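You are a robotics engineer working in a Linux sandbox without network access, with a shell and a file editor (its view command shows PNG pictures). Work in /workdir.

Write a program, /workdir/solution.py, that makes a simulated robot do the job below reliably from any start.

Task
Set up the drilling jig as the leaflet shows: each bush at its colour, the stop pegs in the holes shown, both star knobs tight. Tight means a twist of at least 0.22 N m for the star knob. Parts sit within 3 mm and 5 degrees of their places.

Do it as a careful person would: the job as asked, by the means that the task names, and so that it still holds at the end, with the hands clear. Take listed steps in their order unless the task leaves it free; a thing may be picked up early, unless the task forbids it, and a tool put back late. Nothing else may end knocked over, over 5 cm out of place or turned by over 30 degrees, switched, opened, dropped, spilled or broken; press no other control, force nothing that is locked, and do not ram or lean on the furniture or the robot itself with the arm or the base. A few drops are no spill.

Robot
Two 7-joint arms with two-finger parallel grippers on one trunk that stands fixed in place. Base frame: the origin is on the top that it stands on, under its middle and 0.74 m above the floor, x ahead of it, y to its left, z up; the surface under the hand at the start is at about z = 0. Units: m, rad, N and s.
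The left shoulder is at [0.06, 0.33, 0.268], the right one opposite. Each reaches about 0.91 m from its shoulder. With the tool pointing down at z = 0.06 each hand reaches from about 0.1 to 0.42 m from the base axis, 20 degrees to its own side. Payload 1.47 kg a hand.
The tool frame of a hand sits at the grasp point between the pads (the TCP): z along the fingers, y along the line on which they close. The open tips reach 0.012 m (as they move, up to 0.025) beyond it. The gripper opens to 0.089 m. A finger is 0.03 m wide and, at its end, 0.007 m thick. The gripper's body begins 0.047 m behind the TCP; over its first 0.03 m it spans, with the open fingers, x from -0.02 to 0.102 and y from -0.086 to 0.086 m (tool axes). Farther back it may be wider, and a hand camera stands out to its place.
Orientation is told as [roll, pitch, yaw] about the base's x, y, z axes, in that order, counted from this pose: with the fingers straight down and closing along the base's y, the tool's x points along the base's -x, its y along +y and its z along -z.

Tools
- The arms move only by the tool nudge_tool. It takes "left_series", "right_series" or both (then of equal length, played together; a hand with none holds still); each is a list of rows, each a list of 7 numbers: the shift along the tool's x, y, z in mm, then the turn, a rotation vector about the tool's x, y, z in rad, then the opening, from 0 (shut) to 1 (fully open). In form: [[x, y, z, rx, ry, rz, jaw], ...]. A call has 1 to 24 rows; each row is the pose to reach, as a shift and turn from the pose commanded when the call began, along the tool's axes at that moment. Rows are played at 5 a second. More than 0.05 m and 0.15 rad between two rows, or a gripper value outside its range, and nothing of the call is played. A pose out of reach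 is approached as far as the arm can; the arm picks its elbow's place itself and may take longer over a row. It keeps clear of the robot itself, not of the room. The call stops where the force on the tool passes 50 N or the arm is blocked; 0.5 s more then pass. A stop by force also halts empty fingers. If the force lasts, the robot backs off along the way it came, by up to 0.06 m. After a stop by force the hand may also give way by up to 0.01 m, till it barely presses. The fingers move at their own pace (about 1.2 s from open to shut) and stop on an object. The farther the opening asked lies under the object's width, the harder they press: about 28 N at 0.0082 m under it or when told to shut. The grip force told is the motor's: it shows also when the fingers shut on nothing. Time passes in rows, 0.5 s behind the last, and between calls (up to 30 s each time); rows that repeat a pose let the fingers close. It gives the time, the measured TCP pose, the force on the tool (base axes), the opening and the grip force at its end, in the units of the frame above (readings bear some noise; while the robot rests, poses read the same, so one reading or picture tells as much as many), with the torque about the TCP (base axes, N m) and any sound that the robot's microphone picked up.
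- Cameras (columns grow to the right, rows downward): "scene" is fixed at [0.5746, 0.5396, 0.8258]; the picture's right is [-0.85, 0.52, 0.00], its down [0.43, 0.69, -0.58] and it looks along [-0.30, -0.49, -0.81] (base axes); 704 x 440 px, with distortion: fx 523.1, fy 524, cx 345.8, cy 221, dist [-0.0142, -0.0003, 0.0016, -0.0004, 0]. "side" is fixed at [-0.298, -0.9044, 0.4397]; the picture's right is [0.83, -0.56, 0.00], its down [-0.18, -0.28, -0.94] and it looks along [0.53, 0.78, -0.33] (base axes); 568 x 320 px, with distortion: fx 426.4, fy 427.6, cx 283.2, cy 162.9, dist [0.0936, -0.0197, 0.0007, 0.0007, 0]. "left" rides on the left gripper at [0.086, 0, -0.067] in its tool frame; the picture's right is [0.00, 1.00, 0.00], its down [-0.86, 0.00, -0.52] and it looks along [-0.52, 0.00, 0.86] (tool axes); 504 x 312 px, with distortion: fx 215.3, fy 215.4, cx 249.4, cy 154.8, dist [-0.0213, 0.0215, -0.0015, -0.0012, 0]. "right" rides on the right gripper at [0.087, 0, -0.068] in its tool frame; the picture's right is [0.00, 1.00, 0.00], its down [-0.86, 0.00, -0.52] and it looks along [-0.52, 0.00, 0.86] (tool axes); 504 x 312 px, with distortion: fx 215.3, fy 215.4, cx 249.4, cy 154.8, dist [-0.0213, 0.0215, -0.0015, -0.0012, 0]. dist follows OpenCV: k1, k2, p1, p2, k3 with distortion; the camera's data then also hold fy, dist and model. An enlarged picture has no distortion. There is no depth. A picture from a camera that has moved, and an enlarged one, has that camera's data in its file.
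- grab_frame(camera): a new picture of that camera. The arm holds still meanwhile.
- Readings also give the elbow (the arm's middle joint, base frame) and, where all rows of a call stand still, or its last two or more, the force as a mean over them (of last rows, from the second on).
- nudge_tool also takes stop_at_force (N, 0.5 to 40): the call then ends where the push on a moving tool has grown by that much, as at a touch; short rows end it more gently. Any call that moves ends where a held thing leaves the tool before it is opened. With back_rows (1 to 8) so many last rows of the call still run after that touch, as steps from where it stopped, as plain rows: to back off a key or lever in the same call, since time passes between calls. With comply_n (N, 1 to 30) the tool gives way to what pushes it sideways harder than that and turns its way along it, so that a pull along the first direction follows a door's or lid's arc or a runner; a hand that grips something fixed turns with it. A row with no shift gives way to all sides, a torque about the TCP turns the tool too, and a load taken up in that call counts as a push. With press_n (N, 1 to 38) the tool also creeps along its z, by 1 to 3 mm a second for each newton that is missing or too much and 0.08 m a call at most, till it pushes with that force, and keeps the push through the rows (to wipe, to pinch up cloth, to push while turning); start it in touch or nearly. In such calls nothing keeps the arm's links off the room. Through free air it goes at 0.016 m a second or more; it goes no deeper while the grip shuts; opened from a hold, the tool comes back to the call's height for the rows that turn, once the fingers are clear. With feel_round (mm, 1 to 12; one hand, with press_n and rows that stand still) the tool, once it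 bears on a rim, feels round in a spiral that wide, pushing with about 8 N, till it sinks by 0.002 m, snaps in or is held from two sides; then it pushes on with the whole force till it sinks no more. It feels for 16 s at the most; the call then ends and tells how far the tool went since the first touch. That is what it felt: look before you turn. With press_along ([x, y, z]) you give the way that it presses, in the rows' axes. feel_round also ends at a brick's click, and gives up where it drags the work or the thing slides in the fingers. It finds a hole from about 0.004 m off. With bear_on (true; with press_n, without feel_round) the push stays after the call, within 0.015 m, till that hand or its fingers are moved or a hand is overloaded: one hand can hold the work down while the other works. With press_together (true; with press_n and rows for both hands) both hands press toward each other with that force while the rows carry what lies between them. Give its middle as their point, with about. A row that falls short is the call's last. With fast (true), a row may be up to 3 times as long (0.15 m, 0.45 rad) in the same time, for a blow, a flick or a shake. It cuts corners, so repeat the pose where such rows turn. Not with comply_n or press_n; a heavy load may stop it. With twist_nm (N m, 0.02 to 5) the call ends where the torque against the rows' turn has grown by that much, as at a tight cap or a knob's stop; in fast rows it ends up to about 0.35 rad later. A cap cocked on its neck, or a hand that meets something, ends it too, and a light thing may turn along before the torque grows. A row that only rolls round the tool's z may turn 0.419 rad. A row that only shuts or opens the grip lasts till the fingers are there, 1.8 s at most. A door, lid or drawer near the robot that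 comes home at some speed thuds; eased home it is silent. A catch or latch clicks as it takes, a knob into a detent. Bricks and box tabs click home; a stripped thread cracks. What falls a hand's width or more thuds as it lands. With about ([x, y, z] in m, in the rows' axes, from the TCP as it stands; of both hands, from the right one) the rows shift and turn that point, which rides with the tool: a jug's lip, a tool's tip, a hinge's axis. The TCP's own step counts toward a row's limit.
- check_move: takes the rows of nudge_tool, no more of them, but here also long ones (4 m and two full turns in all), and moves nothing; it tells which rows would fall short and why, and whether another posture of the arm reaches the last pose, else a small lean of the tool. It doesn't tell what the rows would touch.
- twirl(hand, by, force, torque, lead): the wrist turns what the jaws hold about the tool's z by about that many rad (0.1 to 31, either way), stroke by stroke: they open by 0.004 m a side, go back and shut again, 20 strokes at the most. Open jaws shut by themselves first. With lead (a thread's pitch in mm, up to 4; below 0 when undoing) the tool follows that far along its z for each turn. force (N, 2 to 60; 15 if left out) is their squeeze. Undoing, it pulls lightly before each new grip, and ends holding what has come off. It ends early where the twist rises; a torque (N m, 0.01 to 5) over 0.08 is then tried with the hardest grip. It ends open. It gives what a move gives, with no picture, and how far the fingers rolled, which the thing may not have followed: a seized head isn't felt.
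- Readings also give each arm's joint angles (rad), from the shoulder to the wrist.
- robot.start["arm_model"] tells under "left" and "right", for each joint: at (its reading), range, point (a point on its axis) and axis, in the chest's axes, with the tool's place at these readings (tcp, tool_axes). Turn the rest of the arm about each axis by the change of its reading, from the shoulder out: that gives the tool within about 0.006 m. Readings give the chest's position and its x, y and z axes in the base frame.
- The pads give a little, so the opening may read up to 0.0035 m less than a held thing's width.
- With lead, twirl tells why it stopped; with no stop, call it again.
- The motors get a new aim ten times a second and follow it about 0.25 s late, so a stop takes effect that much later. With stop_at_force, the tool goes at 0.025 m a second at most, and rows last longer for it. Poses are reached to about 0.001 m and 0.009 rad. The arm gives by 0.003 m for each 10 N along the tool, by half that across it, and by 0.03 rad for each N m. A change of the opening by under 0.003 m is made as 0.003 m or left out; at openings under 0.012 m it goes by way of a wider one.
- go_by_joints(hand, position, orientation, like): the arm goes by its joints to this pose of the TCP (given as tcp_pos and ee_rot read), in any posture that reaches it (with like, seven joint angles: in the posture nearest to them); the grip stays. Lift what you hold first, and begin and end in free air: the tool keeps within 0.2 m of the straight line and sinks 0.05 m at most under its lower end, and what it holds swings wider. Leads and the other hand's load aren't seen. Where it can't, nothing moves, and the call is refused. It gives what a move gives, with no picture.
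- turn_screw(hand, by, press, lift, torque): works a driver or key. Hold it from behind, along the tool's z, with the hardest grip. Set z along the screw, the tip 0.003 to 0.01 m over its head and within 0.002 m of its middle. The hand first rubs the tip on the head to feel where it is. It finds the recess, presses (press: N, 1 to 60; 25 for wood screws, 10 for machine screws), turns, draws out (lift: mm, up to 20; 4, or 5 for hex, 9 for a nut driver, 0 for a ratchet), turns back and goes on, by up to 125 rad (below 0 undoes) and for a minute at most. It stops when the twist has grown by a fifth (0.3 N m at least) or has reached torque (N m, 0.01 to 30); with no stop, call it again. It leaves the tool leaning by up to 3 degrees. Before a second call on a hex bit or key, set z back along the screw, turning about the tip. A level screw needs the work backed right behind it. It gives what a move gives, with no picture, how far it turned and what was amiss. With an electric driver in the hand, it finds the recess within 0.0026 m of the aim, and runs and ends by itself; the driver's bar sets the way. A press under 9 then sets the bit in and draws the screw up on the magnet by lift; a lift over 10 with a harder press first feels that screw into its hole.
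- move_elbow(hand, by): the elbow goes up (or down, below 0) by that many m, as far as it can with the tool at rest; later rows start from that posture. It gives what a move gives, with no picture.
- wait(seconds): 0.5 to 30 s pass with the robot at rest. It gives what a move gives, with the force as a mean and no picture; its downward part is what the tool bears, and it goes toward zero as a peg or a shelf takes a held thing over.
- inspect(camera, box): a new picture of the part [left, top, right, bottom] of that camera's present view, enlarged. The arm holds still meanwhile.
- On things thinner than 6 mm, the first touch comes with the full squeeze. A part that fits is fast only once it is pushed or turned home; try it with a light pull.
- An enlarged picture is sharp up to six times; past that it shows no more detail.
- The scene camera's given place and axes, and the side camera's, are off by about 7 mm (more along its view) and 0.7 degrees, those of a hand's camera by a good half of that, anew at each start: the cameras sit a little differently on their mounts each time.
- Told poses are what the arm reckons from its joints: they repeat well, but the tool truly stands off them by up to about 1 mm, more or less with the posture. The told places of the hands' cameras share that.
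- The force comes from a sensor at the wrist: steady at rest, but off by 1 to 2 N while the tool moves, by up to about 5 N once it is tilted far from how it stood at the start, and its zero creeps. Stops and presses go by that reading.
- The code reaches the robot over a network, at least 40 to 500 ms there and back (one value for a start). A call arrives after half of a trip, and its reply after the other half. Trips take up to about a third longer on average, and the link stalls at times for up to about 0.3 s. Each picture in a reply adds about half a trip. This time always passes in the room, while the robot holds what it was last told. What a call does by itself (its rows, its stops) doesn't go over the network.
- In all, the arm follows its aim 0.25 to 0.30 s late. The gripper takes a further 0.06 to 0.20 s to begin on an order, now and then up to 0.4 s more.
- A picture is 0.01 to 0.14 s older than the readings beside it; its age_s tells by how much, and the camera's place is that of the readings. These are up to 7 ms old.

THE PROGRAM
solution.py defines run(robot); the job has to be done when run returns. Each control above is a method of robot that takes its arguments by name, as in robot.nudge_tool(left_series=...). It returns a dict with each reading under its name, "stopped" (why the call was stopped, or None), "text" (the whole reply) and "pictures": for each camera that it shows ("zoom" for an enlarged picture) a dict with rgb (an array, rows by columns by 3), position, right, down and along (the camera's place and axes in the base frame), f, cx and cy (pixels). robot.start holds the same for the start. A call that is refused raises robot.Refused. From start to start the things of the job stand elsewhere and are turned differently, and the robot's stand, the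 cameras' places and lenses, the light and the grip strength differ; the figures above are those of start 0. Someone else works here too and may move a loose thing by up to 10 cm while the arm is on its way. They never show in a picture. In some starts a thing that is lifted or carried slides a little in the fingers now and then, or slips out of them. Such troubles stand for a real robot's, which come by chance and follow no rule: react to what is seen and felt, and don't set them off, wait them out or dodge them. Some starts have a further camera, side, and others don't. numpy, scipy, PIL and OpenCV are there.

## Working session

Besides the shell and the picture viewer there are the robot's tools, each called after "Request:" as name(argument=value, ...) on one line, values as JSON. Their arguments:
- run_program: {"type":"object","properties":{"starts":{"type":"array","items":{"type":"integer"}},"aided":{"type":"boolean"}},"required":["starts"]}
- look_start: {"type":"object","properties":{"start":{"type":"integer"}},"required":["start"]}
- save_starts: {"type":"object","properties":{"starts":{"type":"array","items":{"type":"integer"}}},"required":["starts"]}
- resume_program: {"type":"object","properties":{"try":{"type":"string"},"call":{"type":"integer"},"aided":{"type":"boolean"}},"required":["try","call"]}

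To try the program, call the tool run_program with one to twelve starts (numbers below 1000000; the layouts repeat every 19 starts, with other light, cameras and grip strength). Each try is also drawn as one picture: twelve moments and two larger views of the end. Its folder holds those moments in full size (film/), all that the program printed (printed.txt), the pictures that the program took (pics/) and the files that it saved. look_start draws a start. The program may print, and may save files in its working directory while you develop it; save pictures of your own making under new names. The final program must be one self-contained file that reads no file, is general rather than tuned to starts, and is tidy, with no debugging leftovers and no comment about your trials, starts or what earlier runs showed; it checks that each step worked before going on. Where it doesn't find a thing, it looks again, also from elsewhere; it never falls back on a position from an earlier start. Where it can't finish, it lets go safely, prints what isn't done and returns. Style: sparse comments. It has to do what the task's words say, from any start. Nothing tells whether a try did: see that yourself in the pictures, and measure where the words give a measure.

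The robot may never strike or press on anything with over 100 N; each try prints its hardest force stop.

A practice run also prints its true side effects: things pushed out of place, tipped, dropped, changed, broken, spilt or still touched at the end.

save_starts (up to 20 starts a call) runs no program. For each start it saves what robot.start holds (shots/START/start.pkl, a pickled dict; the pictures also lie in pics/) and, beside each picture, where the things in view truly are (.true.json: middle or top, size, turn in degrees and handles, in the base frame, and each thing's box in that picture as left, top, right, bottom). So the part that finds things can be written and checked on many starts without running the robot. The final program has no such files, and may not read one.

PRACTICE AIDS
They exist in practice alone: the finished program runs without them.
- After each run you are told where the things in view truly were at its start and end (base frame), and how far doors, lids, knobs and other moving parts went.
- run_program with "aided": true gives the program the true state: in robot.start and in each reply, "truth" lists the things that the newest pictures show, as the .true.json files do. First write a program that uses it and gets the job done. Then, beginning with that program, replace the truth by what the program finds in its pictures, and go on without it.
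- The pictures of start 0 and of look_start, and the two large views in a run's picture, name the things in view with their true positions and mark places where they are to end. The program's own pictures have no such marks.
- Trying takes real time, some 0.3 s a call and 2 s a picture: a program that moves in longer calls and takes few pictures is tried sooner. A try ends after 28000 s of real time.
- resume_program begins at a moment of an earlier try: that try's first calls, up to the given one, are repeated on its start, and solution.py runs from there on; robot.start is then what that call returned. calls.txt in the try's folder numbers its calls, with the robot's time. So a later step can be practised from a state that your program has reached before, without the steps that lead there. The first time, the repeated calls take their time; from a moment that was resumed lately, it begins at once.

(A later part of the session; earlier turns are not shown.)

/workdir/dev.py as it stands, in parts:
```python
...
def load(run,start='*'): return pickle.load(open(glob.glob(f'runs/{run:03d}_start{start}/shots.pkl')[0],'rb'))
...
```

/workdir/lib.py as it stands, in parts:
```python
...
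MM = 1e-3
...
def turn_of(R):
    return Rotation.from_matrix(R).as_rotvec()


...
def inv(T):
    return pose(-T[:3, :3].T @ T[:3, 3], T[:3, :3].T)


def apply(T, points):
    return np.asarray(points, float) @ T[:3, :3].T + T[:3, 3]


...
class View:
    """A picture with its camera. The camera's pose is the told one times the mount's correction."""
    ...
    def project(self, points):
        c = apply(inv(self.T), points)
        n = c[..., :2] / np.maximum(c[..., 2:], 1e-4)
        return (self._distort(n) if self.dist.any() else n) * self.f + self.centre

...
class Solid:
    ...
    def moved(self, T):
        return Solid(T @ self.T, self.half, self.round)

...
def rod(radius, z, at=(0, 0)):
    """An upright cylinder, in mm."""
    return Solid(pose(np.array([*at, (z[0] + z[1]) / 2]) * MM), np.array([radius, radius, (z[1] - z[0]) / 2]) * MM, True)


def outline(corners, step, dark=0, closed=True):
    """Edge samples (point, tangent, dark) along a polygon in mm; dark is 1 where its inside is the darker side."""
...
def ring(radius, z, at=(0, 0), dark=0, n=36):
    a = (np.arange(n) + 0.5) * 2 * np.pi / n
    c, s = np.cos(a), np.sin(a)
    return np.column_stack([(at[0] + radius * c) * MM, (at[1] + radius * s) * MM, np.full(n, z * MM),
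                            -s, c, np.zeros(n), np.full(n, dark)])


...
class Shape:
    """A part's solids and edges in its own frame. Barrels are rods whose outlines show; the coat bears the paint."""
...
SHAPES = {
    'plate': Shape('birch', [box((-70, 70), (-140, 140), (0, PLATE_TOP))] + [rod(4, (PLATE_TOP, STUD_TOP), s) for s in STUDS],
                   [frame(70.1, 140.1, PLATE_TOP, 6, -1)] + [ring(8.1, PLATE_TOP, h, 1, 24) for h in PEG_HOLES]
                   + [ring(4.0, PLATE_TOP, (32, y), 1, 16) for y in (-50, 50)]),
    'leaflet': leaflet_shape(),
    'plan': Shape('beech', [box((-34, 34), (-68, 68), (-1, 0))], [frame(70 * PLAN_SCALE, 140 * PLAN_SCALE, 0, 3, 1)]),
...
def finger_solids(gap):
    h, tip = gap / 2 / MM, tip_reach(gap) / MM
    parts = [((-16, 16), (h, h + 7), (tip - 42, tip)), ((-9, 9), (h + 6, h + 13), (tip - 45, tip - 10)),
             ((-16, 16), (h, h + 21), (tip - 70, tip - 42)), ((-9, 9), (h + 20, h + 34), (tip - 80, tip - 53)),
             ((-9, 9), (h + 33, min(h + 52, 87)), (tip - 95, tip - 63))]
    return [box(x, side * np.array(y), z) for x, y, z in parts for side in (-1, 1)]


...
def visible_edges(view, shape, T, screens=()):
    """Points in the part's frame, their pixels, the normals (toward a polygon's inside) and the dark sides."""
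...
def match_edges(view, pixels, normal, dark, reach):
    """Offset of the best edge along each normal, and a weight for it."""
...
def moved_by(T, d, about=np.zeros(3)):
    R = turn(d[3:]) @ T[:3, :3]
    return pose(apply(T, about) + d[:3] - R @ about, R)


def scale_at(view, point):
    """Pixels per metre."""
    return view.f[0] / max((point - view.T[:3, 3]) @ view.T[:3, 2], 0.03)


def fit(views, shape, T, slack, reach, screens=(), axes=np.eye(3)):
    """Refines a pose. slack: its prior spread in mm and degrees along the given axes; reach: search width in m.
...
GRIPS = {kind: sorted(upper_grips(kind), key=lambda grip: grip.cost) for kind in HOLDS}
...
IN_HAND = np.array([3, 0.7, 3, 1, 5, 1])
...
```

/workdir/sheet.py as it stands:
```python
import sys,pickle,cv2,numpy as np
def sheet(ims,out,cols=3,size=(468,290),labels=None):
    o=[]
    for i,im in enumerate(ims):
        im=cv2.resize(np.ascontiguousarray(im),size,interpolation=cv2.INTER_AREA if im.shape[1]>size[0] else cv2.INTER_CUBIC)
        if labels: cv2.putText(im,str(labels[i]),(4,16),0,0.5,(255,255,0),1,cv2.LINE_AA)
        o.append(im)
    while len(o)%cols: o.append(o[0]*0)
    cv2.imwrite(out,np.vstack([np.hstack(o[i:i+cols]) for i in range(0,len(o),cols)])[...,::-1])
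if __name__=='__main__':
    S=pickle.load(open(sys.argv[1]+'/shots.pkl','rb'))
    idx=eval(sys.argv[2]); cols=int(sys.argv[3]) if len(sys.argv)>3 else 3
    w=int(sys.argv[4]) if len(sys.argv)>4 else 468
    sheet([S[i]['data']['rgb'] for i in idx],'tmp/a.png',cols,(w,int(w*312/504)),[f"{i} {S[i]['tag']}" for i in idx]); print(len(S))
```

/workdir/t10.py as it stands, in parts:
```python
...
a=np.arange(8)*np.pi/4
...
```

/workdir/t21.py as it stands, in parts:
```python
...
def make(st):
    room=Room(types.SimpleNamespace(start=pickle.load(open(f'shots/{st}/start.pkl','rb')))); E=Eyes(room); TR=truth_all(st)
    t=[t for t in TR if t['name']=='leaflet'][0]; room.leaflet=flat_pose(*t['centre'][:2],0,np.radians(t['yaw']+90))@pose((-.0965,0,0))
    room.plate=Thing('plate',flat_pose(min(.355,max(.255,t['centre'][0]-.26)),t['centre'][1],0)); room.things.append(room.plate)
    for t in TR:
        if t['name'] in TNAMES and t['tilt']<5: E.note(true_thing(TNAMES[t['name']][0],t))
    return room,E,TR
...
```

View /workdir/tmp/a.png

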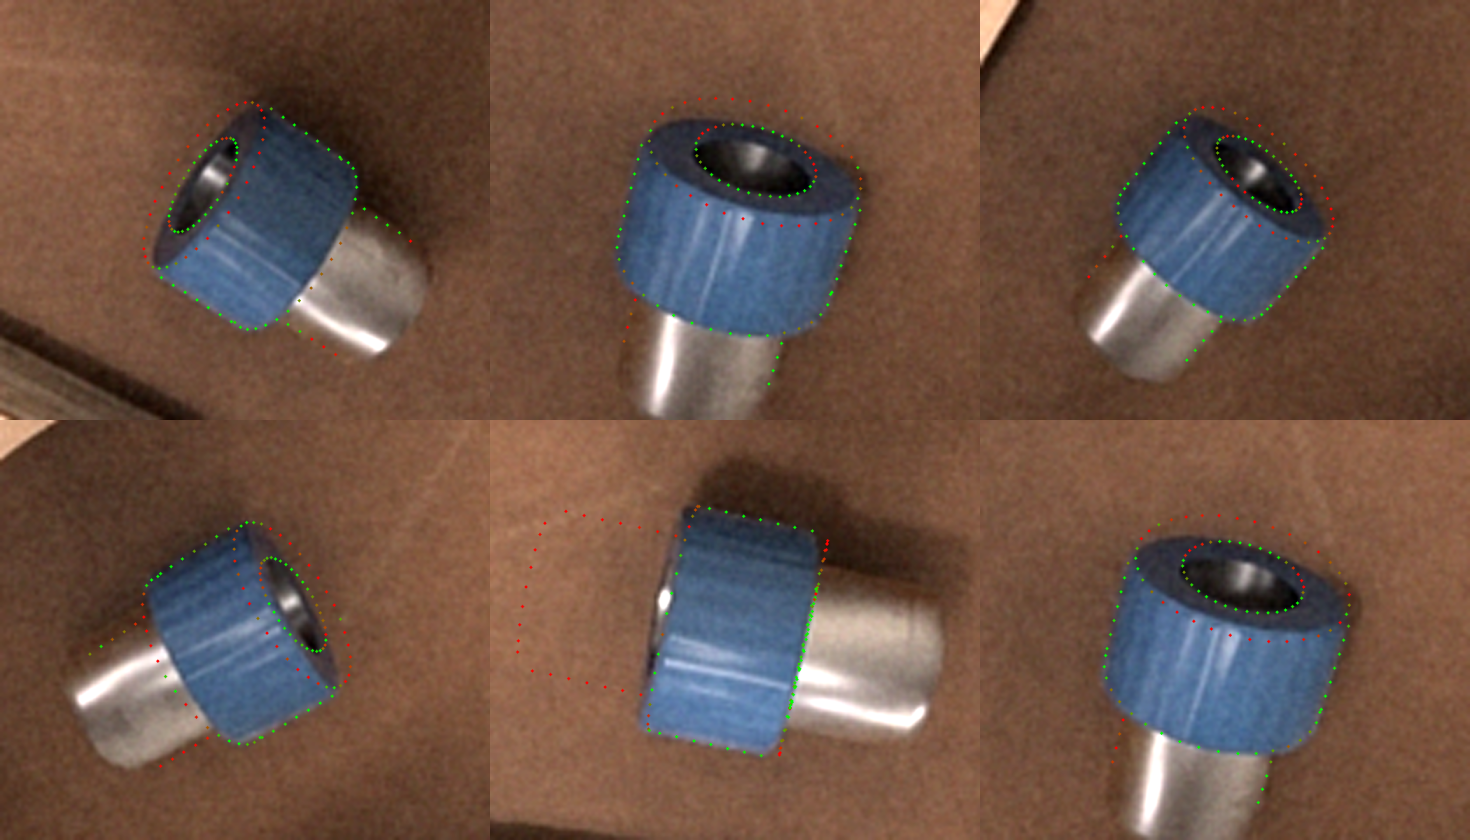

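```bash
cd /workdir && cat > t23.py <<'E'
from lib import *
import pickle,sys
from sheet import sheet
np.set_printoptions(precision=2,suppress=True)
S=pickle.load(open(sys.argv[1]+'/shots.pkl','rb'))
kind=sys.argv[2]; idx=eval(sys.argv[3]); gain=float(sys.argv[4]) if len(sys.argv)>4 else 1.6
grip=GRIPS[kind][0]; sh=SHAPES[kind]
ims=[]
for i in idx:
    s=S[i]; v=View(s['data'],s['mount'],s['hue']); tool=s['T'][s['hand']]
    v.screens=[b.moved(tool) for b in finger_solids(s['gap'][s['hand']])]
    T0=tool@inv(grip.T)
    T,sc=fit([v],sh,T0,(2,3,0.1,1.5,1.5,4),3*MM,axes=tool[:3,:3])
    T2,sc2=fit([v],sh,T,IN_HAND,2*MM,axes=tool[:3,:3])
    pts,px,n,d=visible_edges(v,sh,T)
    off,w=match_edges(v,px,n,d,2.0)
    c=v.project(apply(T,sh.middle)); half=1.25*sh.radius*scale_at(v,T[:3,3]); k=245/half
    M=np.array([[k,0,245-k*c[0]],[0,k,245-k*c[1]]])
    im=cv2.warpAffine(v.rgb,M,(490,490),flags=cv2.INTER_CUBIC)
    im=(255*(im/255.)**(1/gain)).astype(np.uint8)
    for p,o,ww in zip(px,off,w):
        q=M@[*p,1]; h=ww*np.exp(-0.5*o*o)
        cv2.circle(im,(int(q[0]*16),int(q[1]*16)),22,(int(255*(1-h)),int(255*h),0),-1,cv2.LINE_AA,4)
    print(i,s['tag'],round(sc,2),(inv(tool)@T-inv(grip.T))[:3,3]*1e3,round(sc2,2),(apply(inv(tool)@T2,sh.middle)-apply(inv(grip.T),sh.middle))*1e3)
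    ims.append(im)
sheet(ims,'tmp/a.png',3,(490,490))
E
python3 t23.py runs/018_start99 peg "[127,128,134,135,136,146]"; grep -E "^held|^hold" runs/016_start99/log.txt
```

```text
127 pick.note_hold 0.58 [ 0.59 -0.12 -0.  ] 0.63 [-1.47 -0.06  1.25]
128 bring.has_slid 0.6 [ 0.48 -0.16  0.  ] 0.62 [-0.03 -0.12  0.09]
134 pick.note_hold 0.6 [ 0.93 -0.02  0.  ] 0.65 [-0.47 -0.05  0.8 ]
135 bring.has_slid 0.46 [ 0.53 -0.04  0.  ] 0.54 [-0.07 -0.26  0.31]
136 bring.has_slid 0.63 [ 0.54 -0.1   0.  ] 0.78 [-3.08 -0.    2.77]
146 pick.note_hold 0.54 [ 1.41 -0.2   0.  ] 0.73 [-2.65  0.04  3.01]
hold fence 0.83 [-0.624  0.579  0.35 ] bias [-0.169 -0.093 -0.582]
held fence 0.88 [-0.086 -0.009  0.471] [-0.084 -0.228  0.125]
hold riser 0.6 [-0.711 -0.728  0.156] bias [ 0.252 -0.062 -0.2  ]
held riser 0.72 [-0.787 -0.187  5.012] [ 0.09  -2.995 -0.035]
held riser 0.69 [0.005 0.017 0.027] [ 0.036 -0.032  0.003]
hold riser 0.6 [-1.721 -0.866  0.133] bias [ 0.115  0.017 -0.083]
hold riser 0.64 [-1.725 -0.55   0.165] bias [ 0.042  0.003 -0.034]
held riser 0.69 [-0.044 -0.022  0.053] [ 0.036 -0.634  0.215]
hold bar 0.87 [-1.372  0.008 -0.111] bias [ 0.205  0.01  -0.225]
hold bar 0.86 [-1.358  0.036  0.061] bias [ 0.213  0.021 -0.288]
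held bar 0.79 [ 0.061 -0.092 -0.016] [ 0.029 -0.062  0.039]
hold bar 0.81 [-0.74  -0.837  0.051] bias [-0.111 -0.038  0.153]
held bar 0.8 [-0.209  0.091  0.232] [ 0.069  0.157 -0.032]
hold washer 0.8 [-1.43  -0.247  0.005] bias [ 0.734 -0.01  -0.678]
held washer 0.9 [ 0.237 -0.026 -0.238] [0.084 0.724 0.   ]
hold washer 0.81 [-1.134 -0.976 -0.107] bias [ 1.032 -0.007 -0.964]
held washer 0.85 [ 0.075 -0.032 -0.035] [0.084 0.902 0.   ]
hold knob 0.62 [-1.696 -0.429 -0.046] bias [ 0.956 -0.003 -0.589]
held knob 0.7 [ 0.917  0.027 -0.559] [0.062 0.993 0.03 ]
hold knob 0.62 [-1.256  0.225  0.346] bias [ 0.797  0.016 -0.547]
```

View /workdir/tmp/a.png

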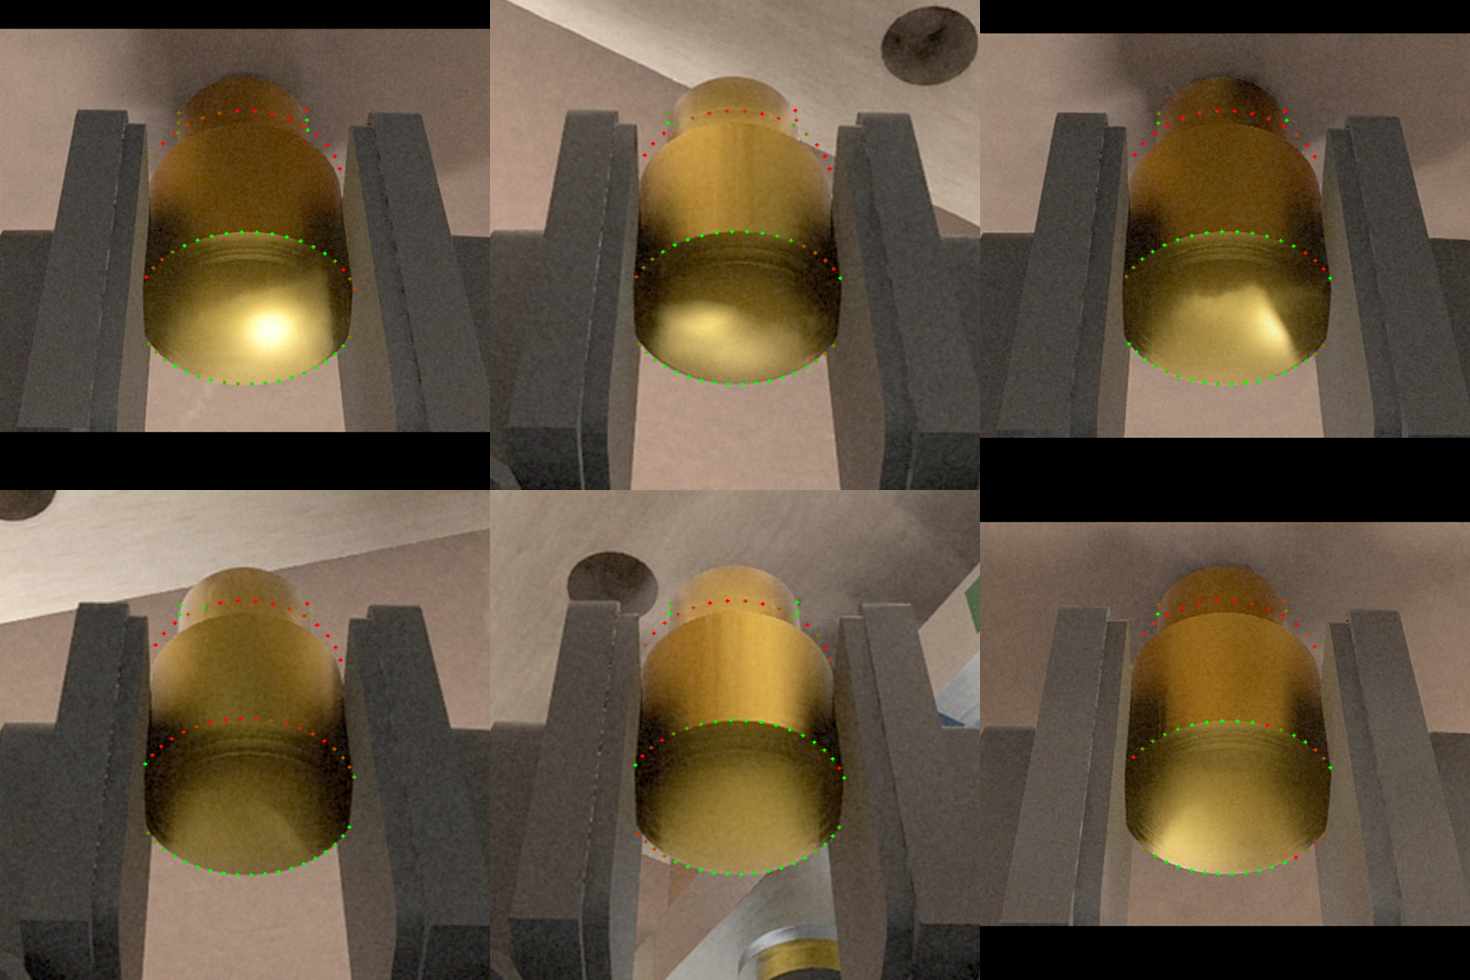

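```bash
cd /workdir && python3 t23.py runs/018_start99 knob "[87,88,94,95,96,99]" 2.2 && cp tmp/a.png tmp/b.png && python3 t23.py runs/018_start99 red "[103,104]" 1.6 && python3 - <<'E'
import pickle
for r in ('99','97'):
    S=pickle.load(open(f'/workdir/runs/018_start{r}/shots.pkl','rb'))
    print(r,[(i,s['tag'].split('.')[1][:6]) for i,s in enumerate(S) if i>80 and ('seat' in s['tag'] or 'hold' in s['tag'])])
E
```

```text
87 pick.note_hold 0.64 [-1.21 -0.36 -0.01] 0.67 [-0.1  -0.42 -0.92]
88 bring.has_slid 0.68 [-1.15 -0.35 -0.01] 0.71 [-0.43 -0.43 -0.64]
94 pick.note_hold 0.62 [-1.92 -0.05 -0.02] 0.62 [-1.56 -0.05 -0.32]
95 bring.has_slid 0.68 [-1.85 -0.01 -0.01] 0.69 [-1.16 -0.08 -0.64]
96 bring.has_slid 0.66 [-1.77 -0.03 -0.01] 0.69 [-1.14 -0.08 -0.62]
99 bring.has_slid 0.16 [-0.96 -0.29 -0.  ] 0.18 [-1.24 -0.3  -0.04]
103 pick.note_hold 0.7 [-0.96 -0.09  0.  ] 0.74 [-1.7   0.04  0.57]
104 bring.has_slid 0.64 [-0.87 -0.    0.  ] 0.69 [-1.99  0.03  0.88]
99 [(82, 'note_h'), (85, 'find_i'), (87, 'note_h'), (92, 'find_i'), (94, 'note_h'), (101, 'find_i'), (103, 'note_h'), (106, 'find_i'), (107, 'find_i'), (109, 'note_h'), (112, 'find_i'), (113, 'find_i'), (115, 'note_h'), (118, 'find_i'), (119, 'find_i'), (121, 'note_h'), (124, 'find_i'), (125, 'find_i'), (127, 'note_h'), (131, 'find_i'), (132, 'find_i'), (134, 'note_h'), (146, 'note_h'), (149, 'find_i'), (150, 'find_i')]
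97 [(90, 'note_h'), (93, 'find_i'), (95, 'note_h'), (98, 'find_i'), (100, 'note_h'), (103, 'find_i'), (104, 'find_i'), (106, 'note_h'), (109, 'find_i'), (110, 'find_i'), (112, 'note_h'), (115, 'find_i'), (116, 'find_i'), (195, 'note_h'), (199, 'note_h'), (202, 'find_i'), (203, 'find_i'), (205, 'note_h'), (208, 'find_i'), (209, 'find_i'), (211, 'note_h'), (214, 'find_i'), (215, 'find_i')]
```

View /workdir/tmp/b.png

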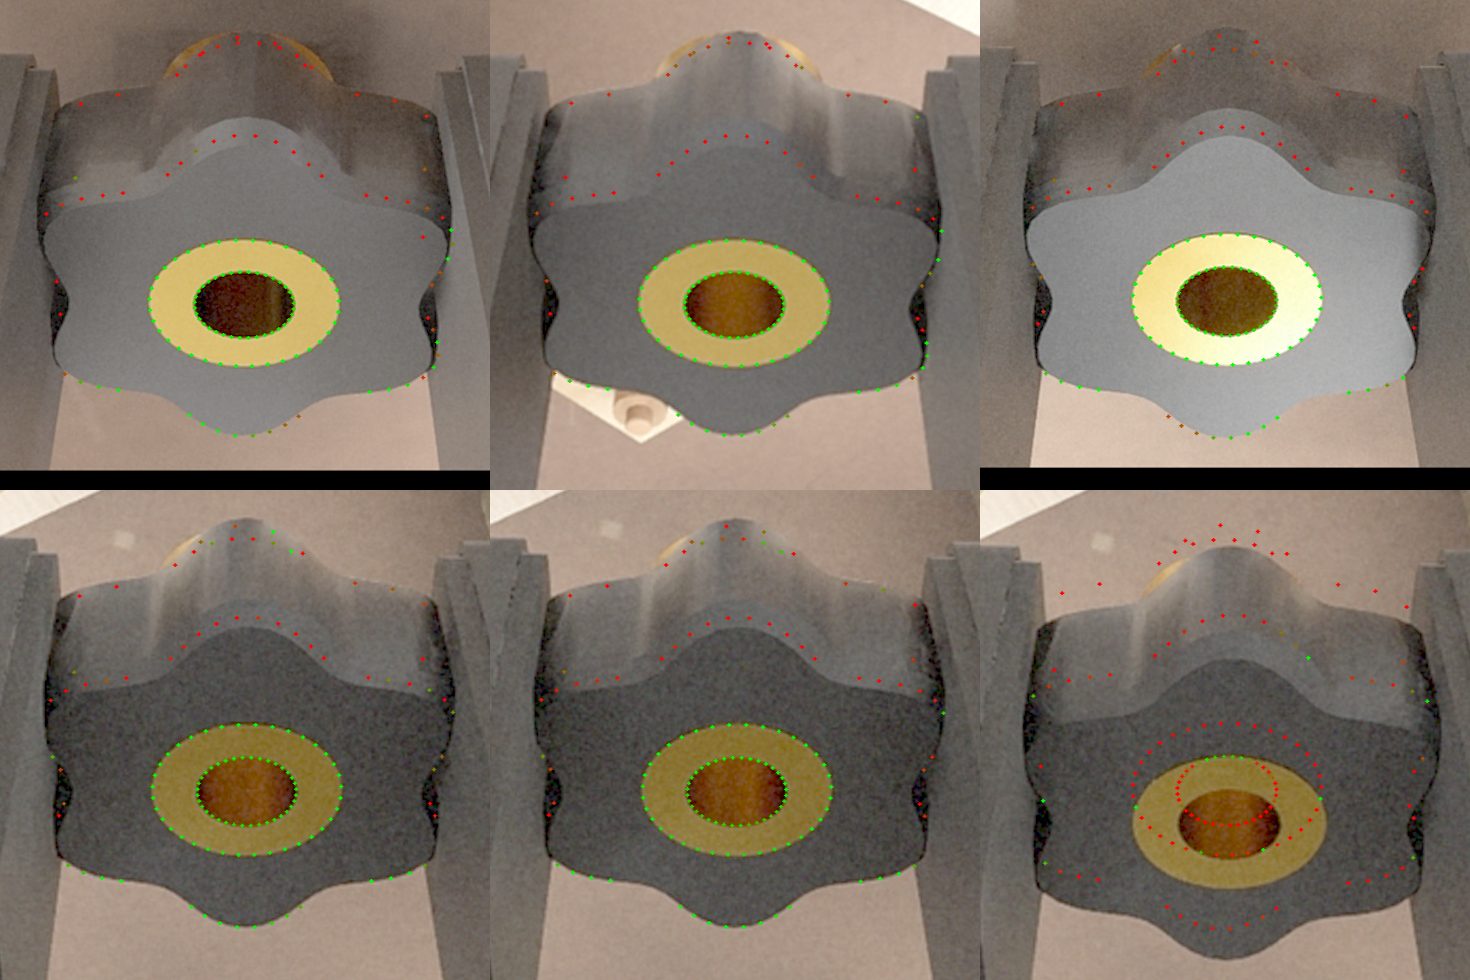

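View /workdir/tmp/a.png

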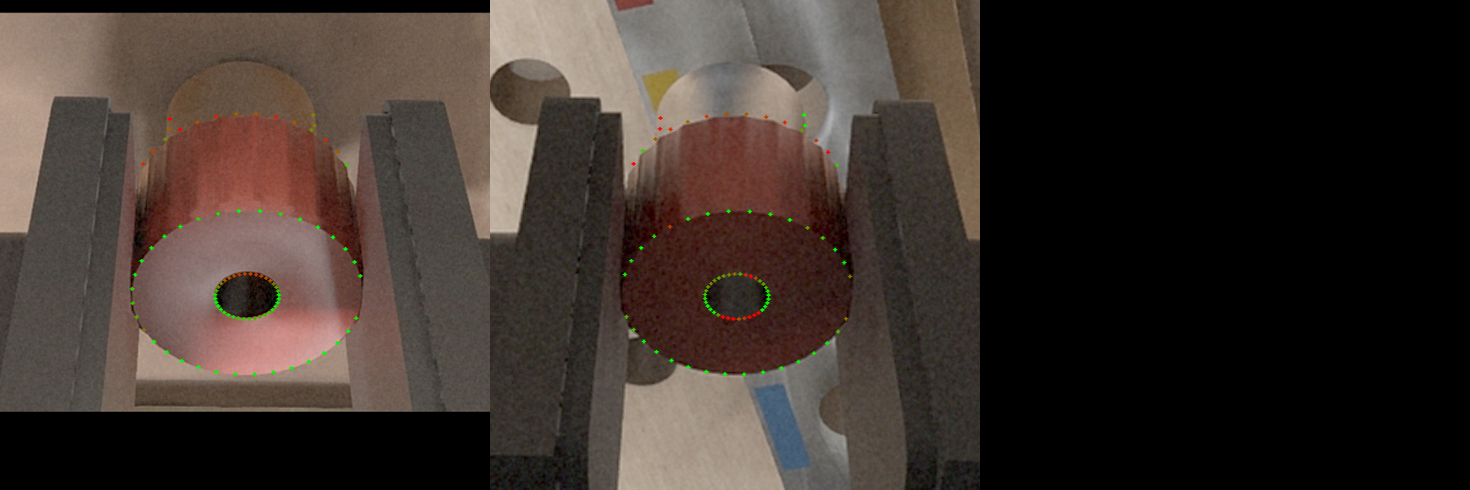

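```bash
cd /workdir && cat > t24.py <<'E'
from lib import *
import pickle,sys
from sheet import sheet
np.set_printoptions(precision=2,suppress=True,legacy='1.25')
SS={r:pickle.load(open(f'runs/018_start{r}/shots.pkl','rb')) for r in ('99','97')}
def star2(r,l,z,n=72):
    a=np.arange(n)*2*np.pi/n; q=r+l*np.cos(6*a)
    return outline(np.column_stack([q*np.cos(a),q*np.sin(a),np.full(n,z)]),99)
def peg(d): return Shape('brass',[rod(10,(15.5,31.7)),rod(6.5,(0.5,14))],[ring(d['rt'],d['zt'],n=48),ring(d['rl'],d['zl'],n=48),ring(d['rb'],d['zb'],n=36)])
def knob(d): return Shape('black',[rod(16,(12.2,24.9)),rod(7,(0.5,12))],[ring(d['r1'],25,dark=-1),ring(d['r2'],25,dark=1),star2(d['rs'],d['ls'],25),star2(d['ro'],d['lo'],d['zo'])])
def bush(d): return Shape('red',[rod(10.2,(14,26.4)),rod(6.5,(0.5,14))],[ring(d['rt'],26.5,n=48),ring(d['rl'],d['zl'],n=48),ring(d['rb'],d['zb'],n=36)])
jobs={'peg':(peg,dict(rt=11,zt=32,rl=10.6,zl=14.6,rb=7.6,zb=0.5),[('99',i) for i in (127,128,134,135,136,146)]+[('97',i) for i in (205,206,211,212)]),
'knob':(knob,dict(r1=8.1,r2=4.25,rs=16.7,ls=1.83,ro=18,lo=2,zo=12.5),[('99',i) for i in (87,88,94,95)]+[('97',i) for i in (90,91,95,96)]),
'red':(bush,dict(rt=10.5,rl=11,zl=13.7,rb=7.6,zb=0.5),[('99',i) for i in (103,104,109,110,115,116,121,122)]+[('97',i) for i in (100,101,106,107)])}
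kind=sys.argv[1]; make,dims,lst=jobs[kind]; keys=list(dims); d0=np.array([dims[k] for k in keys],float)
V=[]
for r,i in lst:
    s=SS[r][i]; v=View(s['data'],s['mount'],s['hue']); tool=s['T'][s['hand']]
    v.screens=[b.moved(tool) for b in finger_solids(s['gap'][s['hand']]+0.0012)]
    T,_=fit([v],SHAPES[kind],tool@inv(GRIPS[kind][0].T),(2,3,0.1,0.1,0.1,4*(kind=='knob')),3*MM,axes=tool[:3,:3]); V.append((v,T,tool))
x=np.zeros(len(keys)+6*len(V)); pw=np.r_[np.full(len(keys),0.5),np.tile([0.5,0.5,4,3,3,0.3],len(V))]
def st(x):
    sh=make(dict(zip(keys,d0+x[:len(keys)])))
    return sh,[moved_by(T,np.kron(np.eye(2),tool[:3,:3])@(x[len(keys)+6*i:][:6]*[1e-3,1e-3,1e-3,.0175,.0175,.0175]),sh.middle) for i,(v,T,tool) in enumerate(V)]
for reach in (7,4,2.5,2):
    sh,Ts=st(x); obs=[]
    for (v,_,_),T in zip(V,Ts):
        p,u,n,dk=visible_edges(v,sh,T); idx=np.array([np.argmin(np.abs(sh.edges[:,:3]-a).sum(1)) for a in p])
        o,w=match_edges(v,u,n,dk,reach); obs.append((v,idx,u+o[:,None]*n,n,w))
    def res(x):
        sh,Ts=st(x)
        return np.concatenate([((v.project(apply(T,sh.edges[i,:3]))-u)*n).sum(1)*w for (v,i,u,n,w),T in zip(obs,Ts)]+[x*pw])
    x=least_squares(res,x,loss='soft_l1',f_scale=reach/5,max_nfev=10).x
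sh,Ts=st(x); print(dict(zip(keys,(d0+x[:len(keys)]).round(2))))
ims=[]
for (v,_,tool),T in zip(V,Ts):
    print((apply(inv(tool)@T,sh.middle)-apply(inv(GRIPS[kind][0].T),sh.middle))*1e3,np.degrees(turn_of((inv(tool)@T@GRIPS[kind][0].T)[:3,:3])))
    pts,px,n,d=visible_edges(v,sh,T); off,w=match_edges(v,px,n,d,2.0)
    c=v.project(apply(T,SHAPES[kind].middle)); half=1.3*SHAPES[kind].radius*scale_at(v,T[:3,3]); k=180/half
    M=np.array([[k,0,180-k*c[0]],[0,k,190-k*c[1]]]); im=cv2.warpAffine(v.rgb,M,(360,360),flags=cv2.INTER_CUBIC); im=(255*(im/255.)**0.55).astype(np.uint8)
    for p,o,ww in zip(px,off,w):
        q=M@[*p,1]; h=ww*np.exp(-0.5*o*o); cv2.circle(im,(int(q[0]*16),int(q[1]*16)),18,(int(255*(1-h)),int(255*h),0),-1,cv2.LINE_AA,4)
    ims.append(im)
cv2.imwrite(f'tmp/{kind}.png',np.hstack([ims[i] for i in (0,1,-2,-1)])[...,::-1])
E
for k in peg knob red; do python3 t24.py $k; done; python3 -c "
import cv2,numpy as np
cv2.imwrite('/workdir/tmp/a.png',np.vstack([cv2.imread(f'/workdir/tmp/{k}.png') for k in ('peg','knob','red')]))"
```

```text
{'rt': 10.83, 'zt': 31.44, 'rl': 10.94, 'zl': 14.89, 'rb': 7.97, 'zb': 2.23}
[-1.06 -0.07  0.22] [-0.05 -0.31 -0.21]
[-0.96 -0.11  0.19] [ 0.03 -0.21 -0.  ]
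[-0.74 -0.06  0.31] [-0.08 -0.27 -0.05]
[-0.49 -0.11  0.02] [-0.02 -0.07  0.04]
[-0.5  -0.07  0.01] [-0.05 -0.22 -0.  ]
[-0.02 -0.08  0.18] [ 0.26 -0.17 -0.57]
[ 0.44  0.67 -0.81] [ 0.46 -0.32  0.03]
[ 0.32  0.67 -0.7 ] [ 0.29 -0.2  -0.02]
[ 0.61  0.65 -0.37] [ 0.12  0.1  -0.  ]
[ 0.7   0.66 -0.48] [0.34 0.11 0.02]
{'r1': 8.12, 'r2': 4.33, 'rs': 16.76, 'ls': 1.85, 'ro': 18.2, 'lo': 1.98, 'zo': 12.95}
[-1.34 -0.45  0.13] [-0.17  0.62  0.96]
[-1.34 -0.44  0.13] [-0.1  0.6  1. ]
[-1.68 -0.03 -0.11] [-0.09  0.15 -0.53]
[-1.78 -0.04 -0.06] [-0.11  0.16 -0.47]
[-0.69  0.68  0.03] [0.19 0.62 0.2 ]
[-0.6   0.7  -0.06] [0.09 0.55 0.04]
[ 0.93  0.71 -0.06] [ 0.27  0.19 -0.05]
[0.83 0.73 0.06] [ 0.05  0.06 -0.27]
{'rt': 10.47, 'rl': 10.94, 'zl': 13.94, 'rb': 8.09, 'zb': 1.22}
[-1.14 -0.01  0.05] [ 0.42 -0.03  0.01]
[-1.14 -0.05  0.07] [ 0.37  0.06 -0.02]
[-0.57 -0.03 -0.6 ] [-0.12  0.06  0.01]
[-0.81 -0.02 -0.35] [-0.22  0.04 -0.  ]
[-1.15 -0.03  0.23] [-0.09  0.13 -0.03]
[-1.03 -0.04  0.11] [-0.24  0.1   3.51]
[-0.33 -0.08  0.02] [-0.35  0.67  0.01]
[ 0.77 -0.13 -0.08] [-0.98  0.04 -0.03]
[-0.35  0.7   0.04] [ 0.04  0.25 -0.04]
[-0.45  0.65  0.16] [0.15 0.21 0.92]
[-0.78  0.71 -0.1 ] [ 0.33  0.11 -0.  ]
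[-0.85  0.67 -0.06] [ 0.36  0.11 -0.  ]
```

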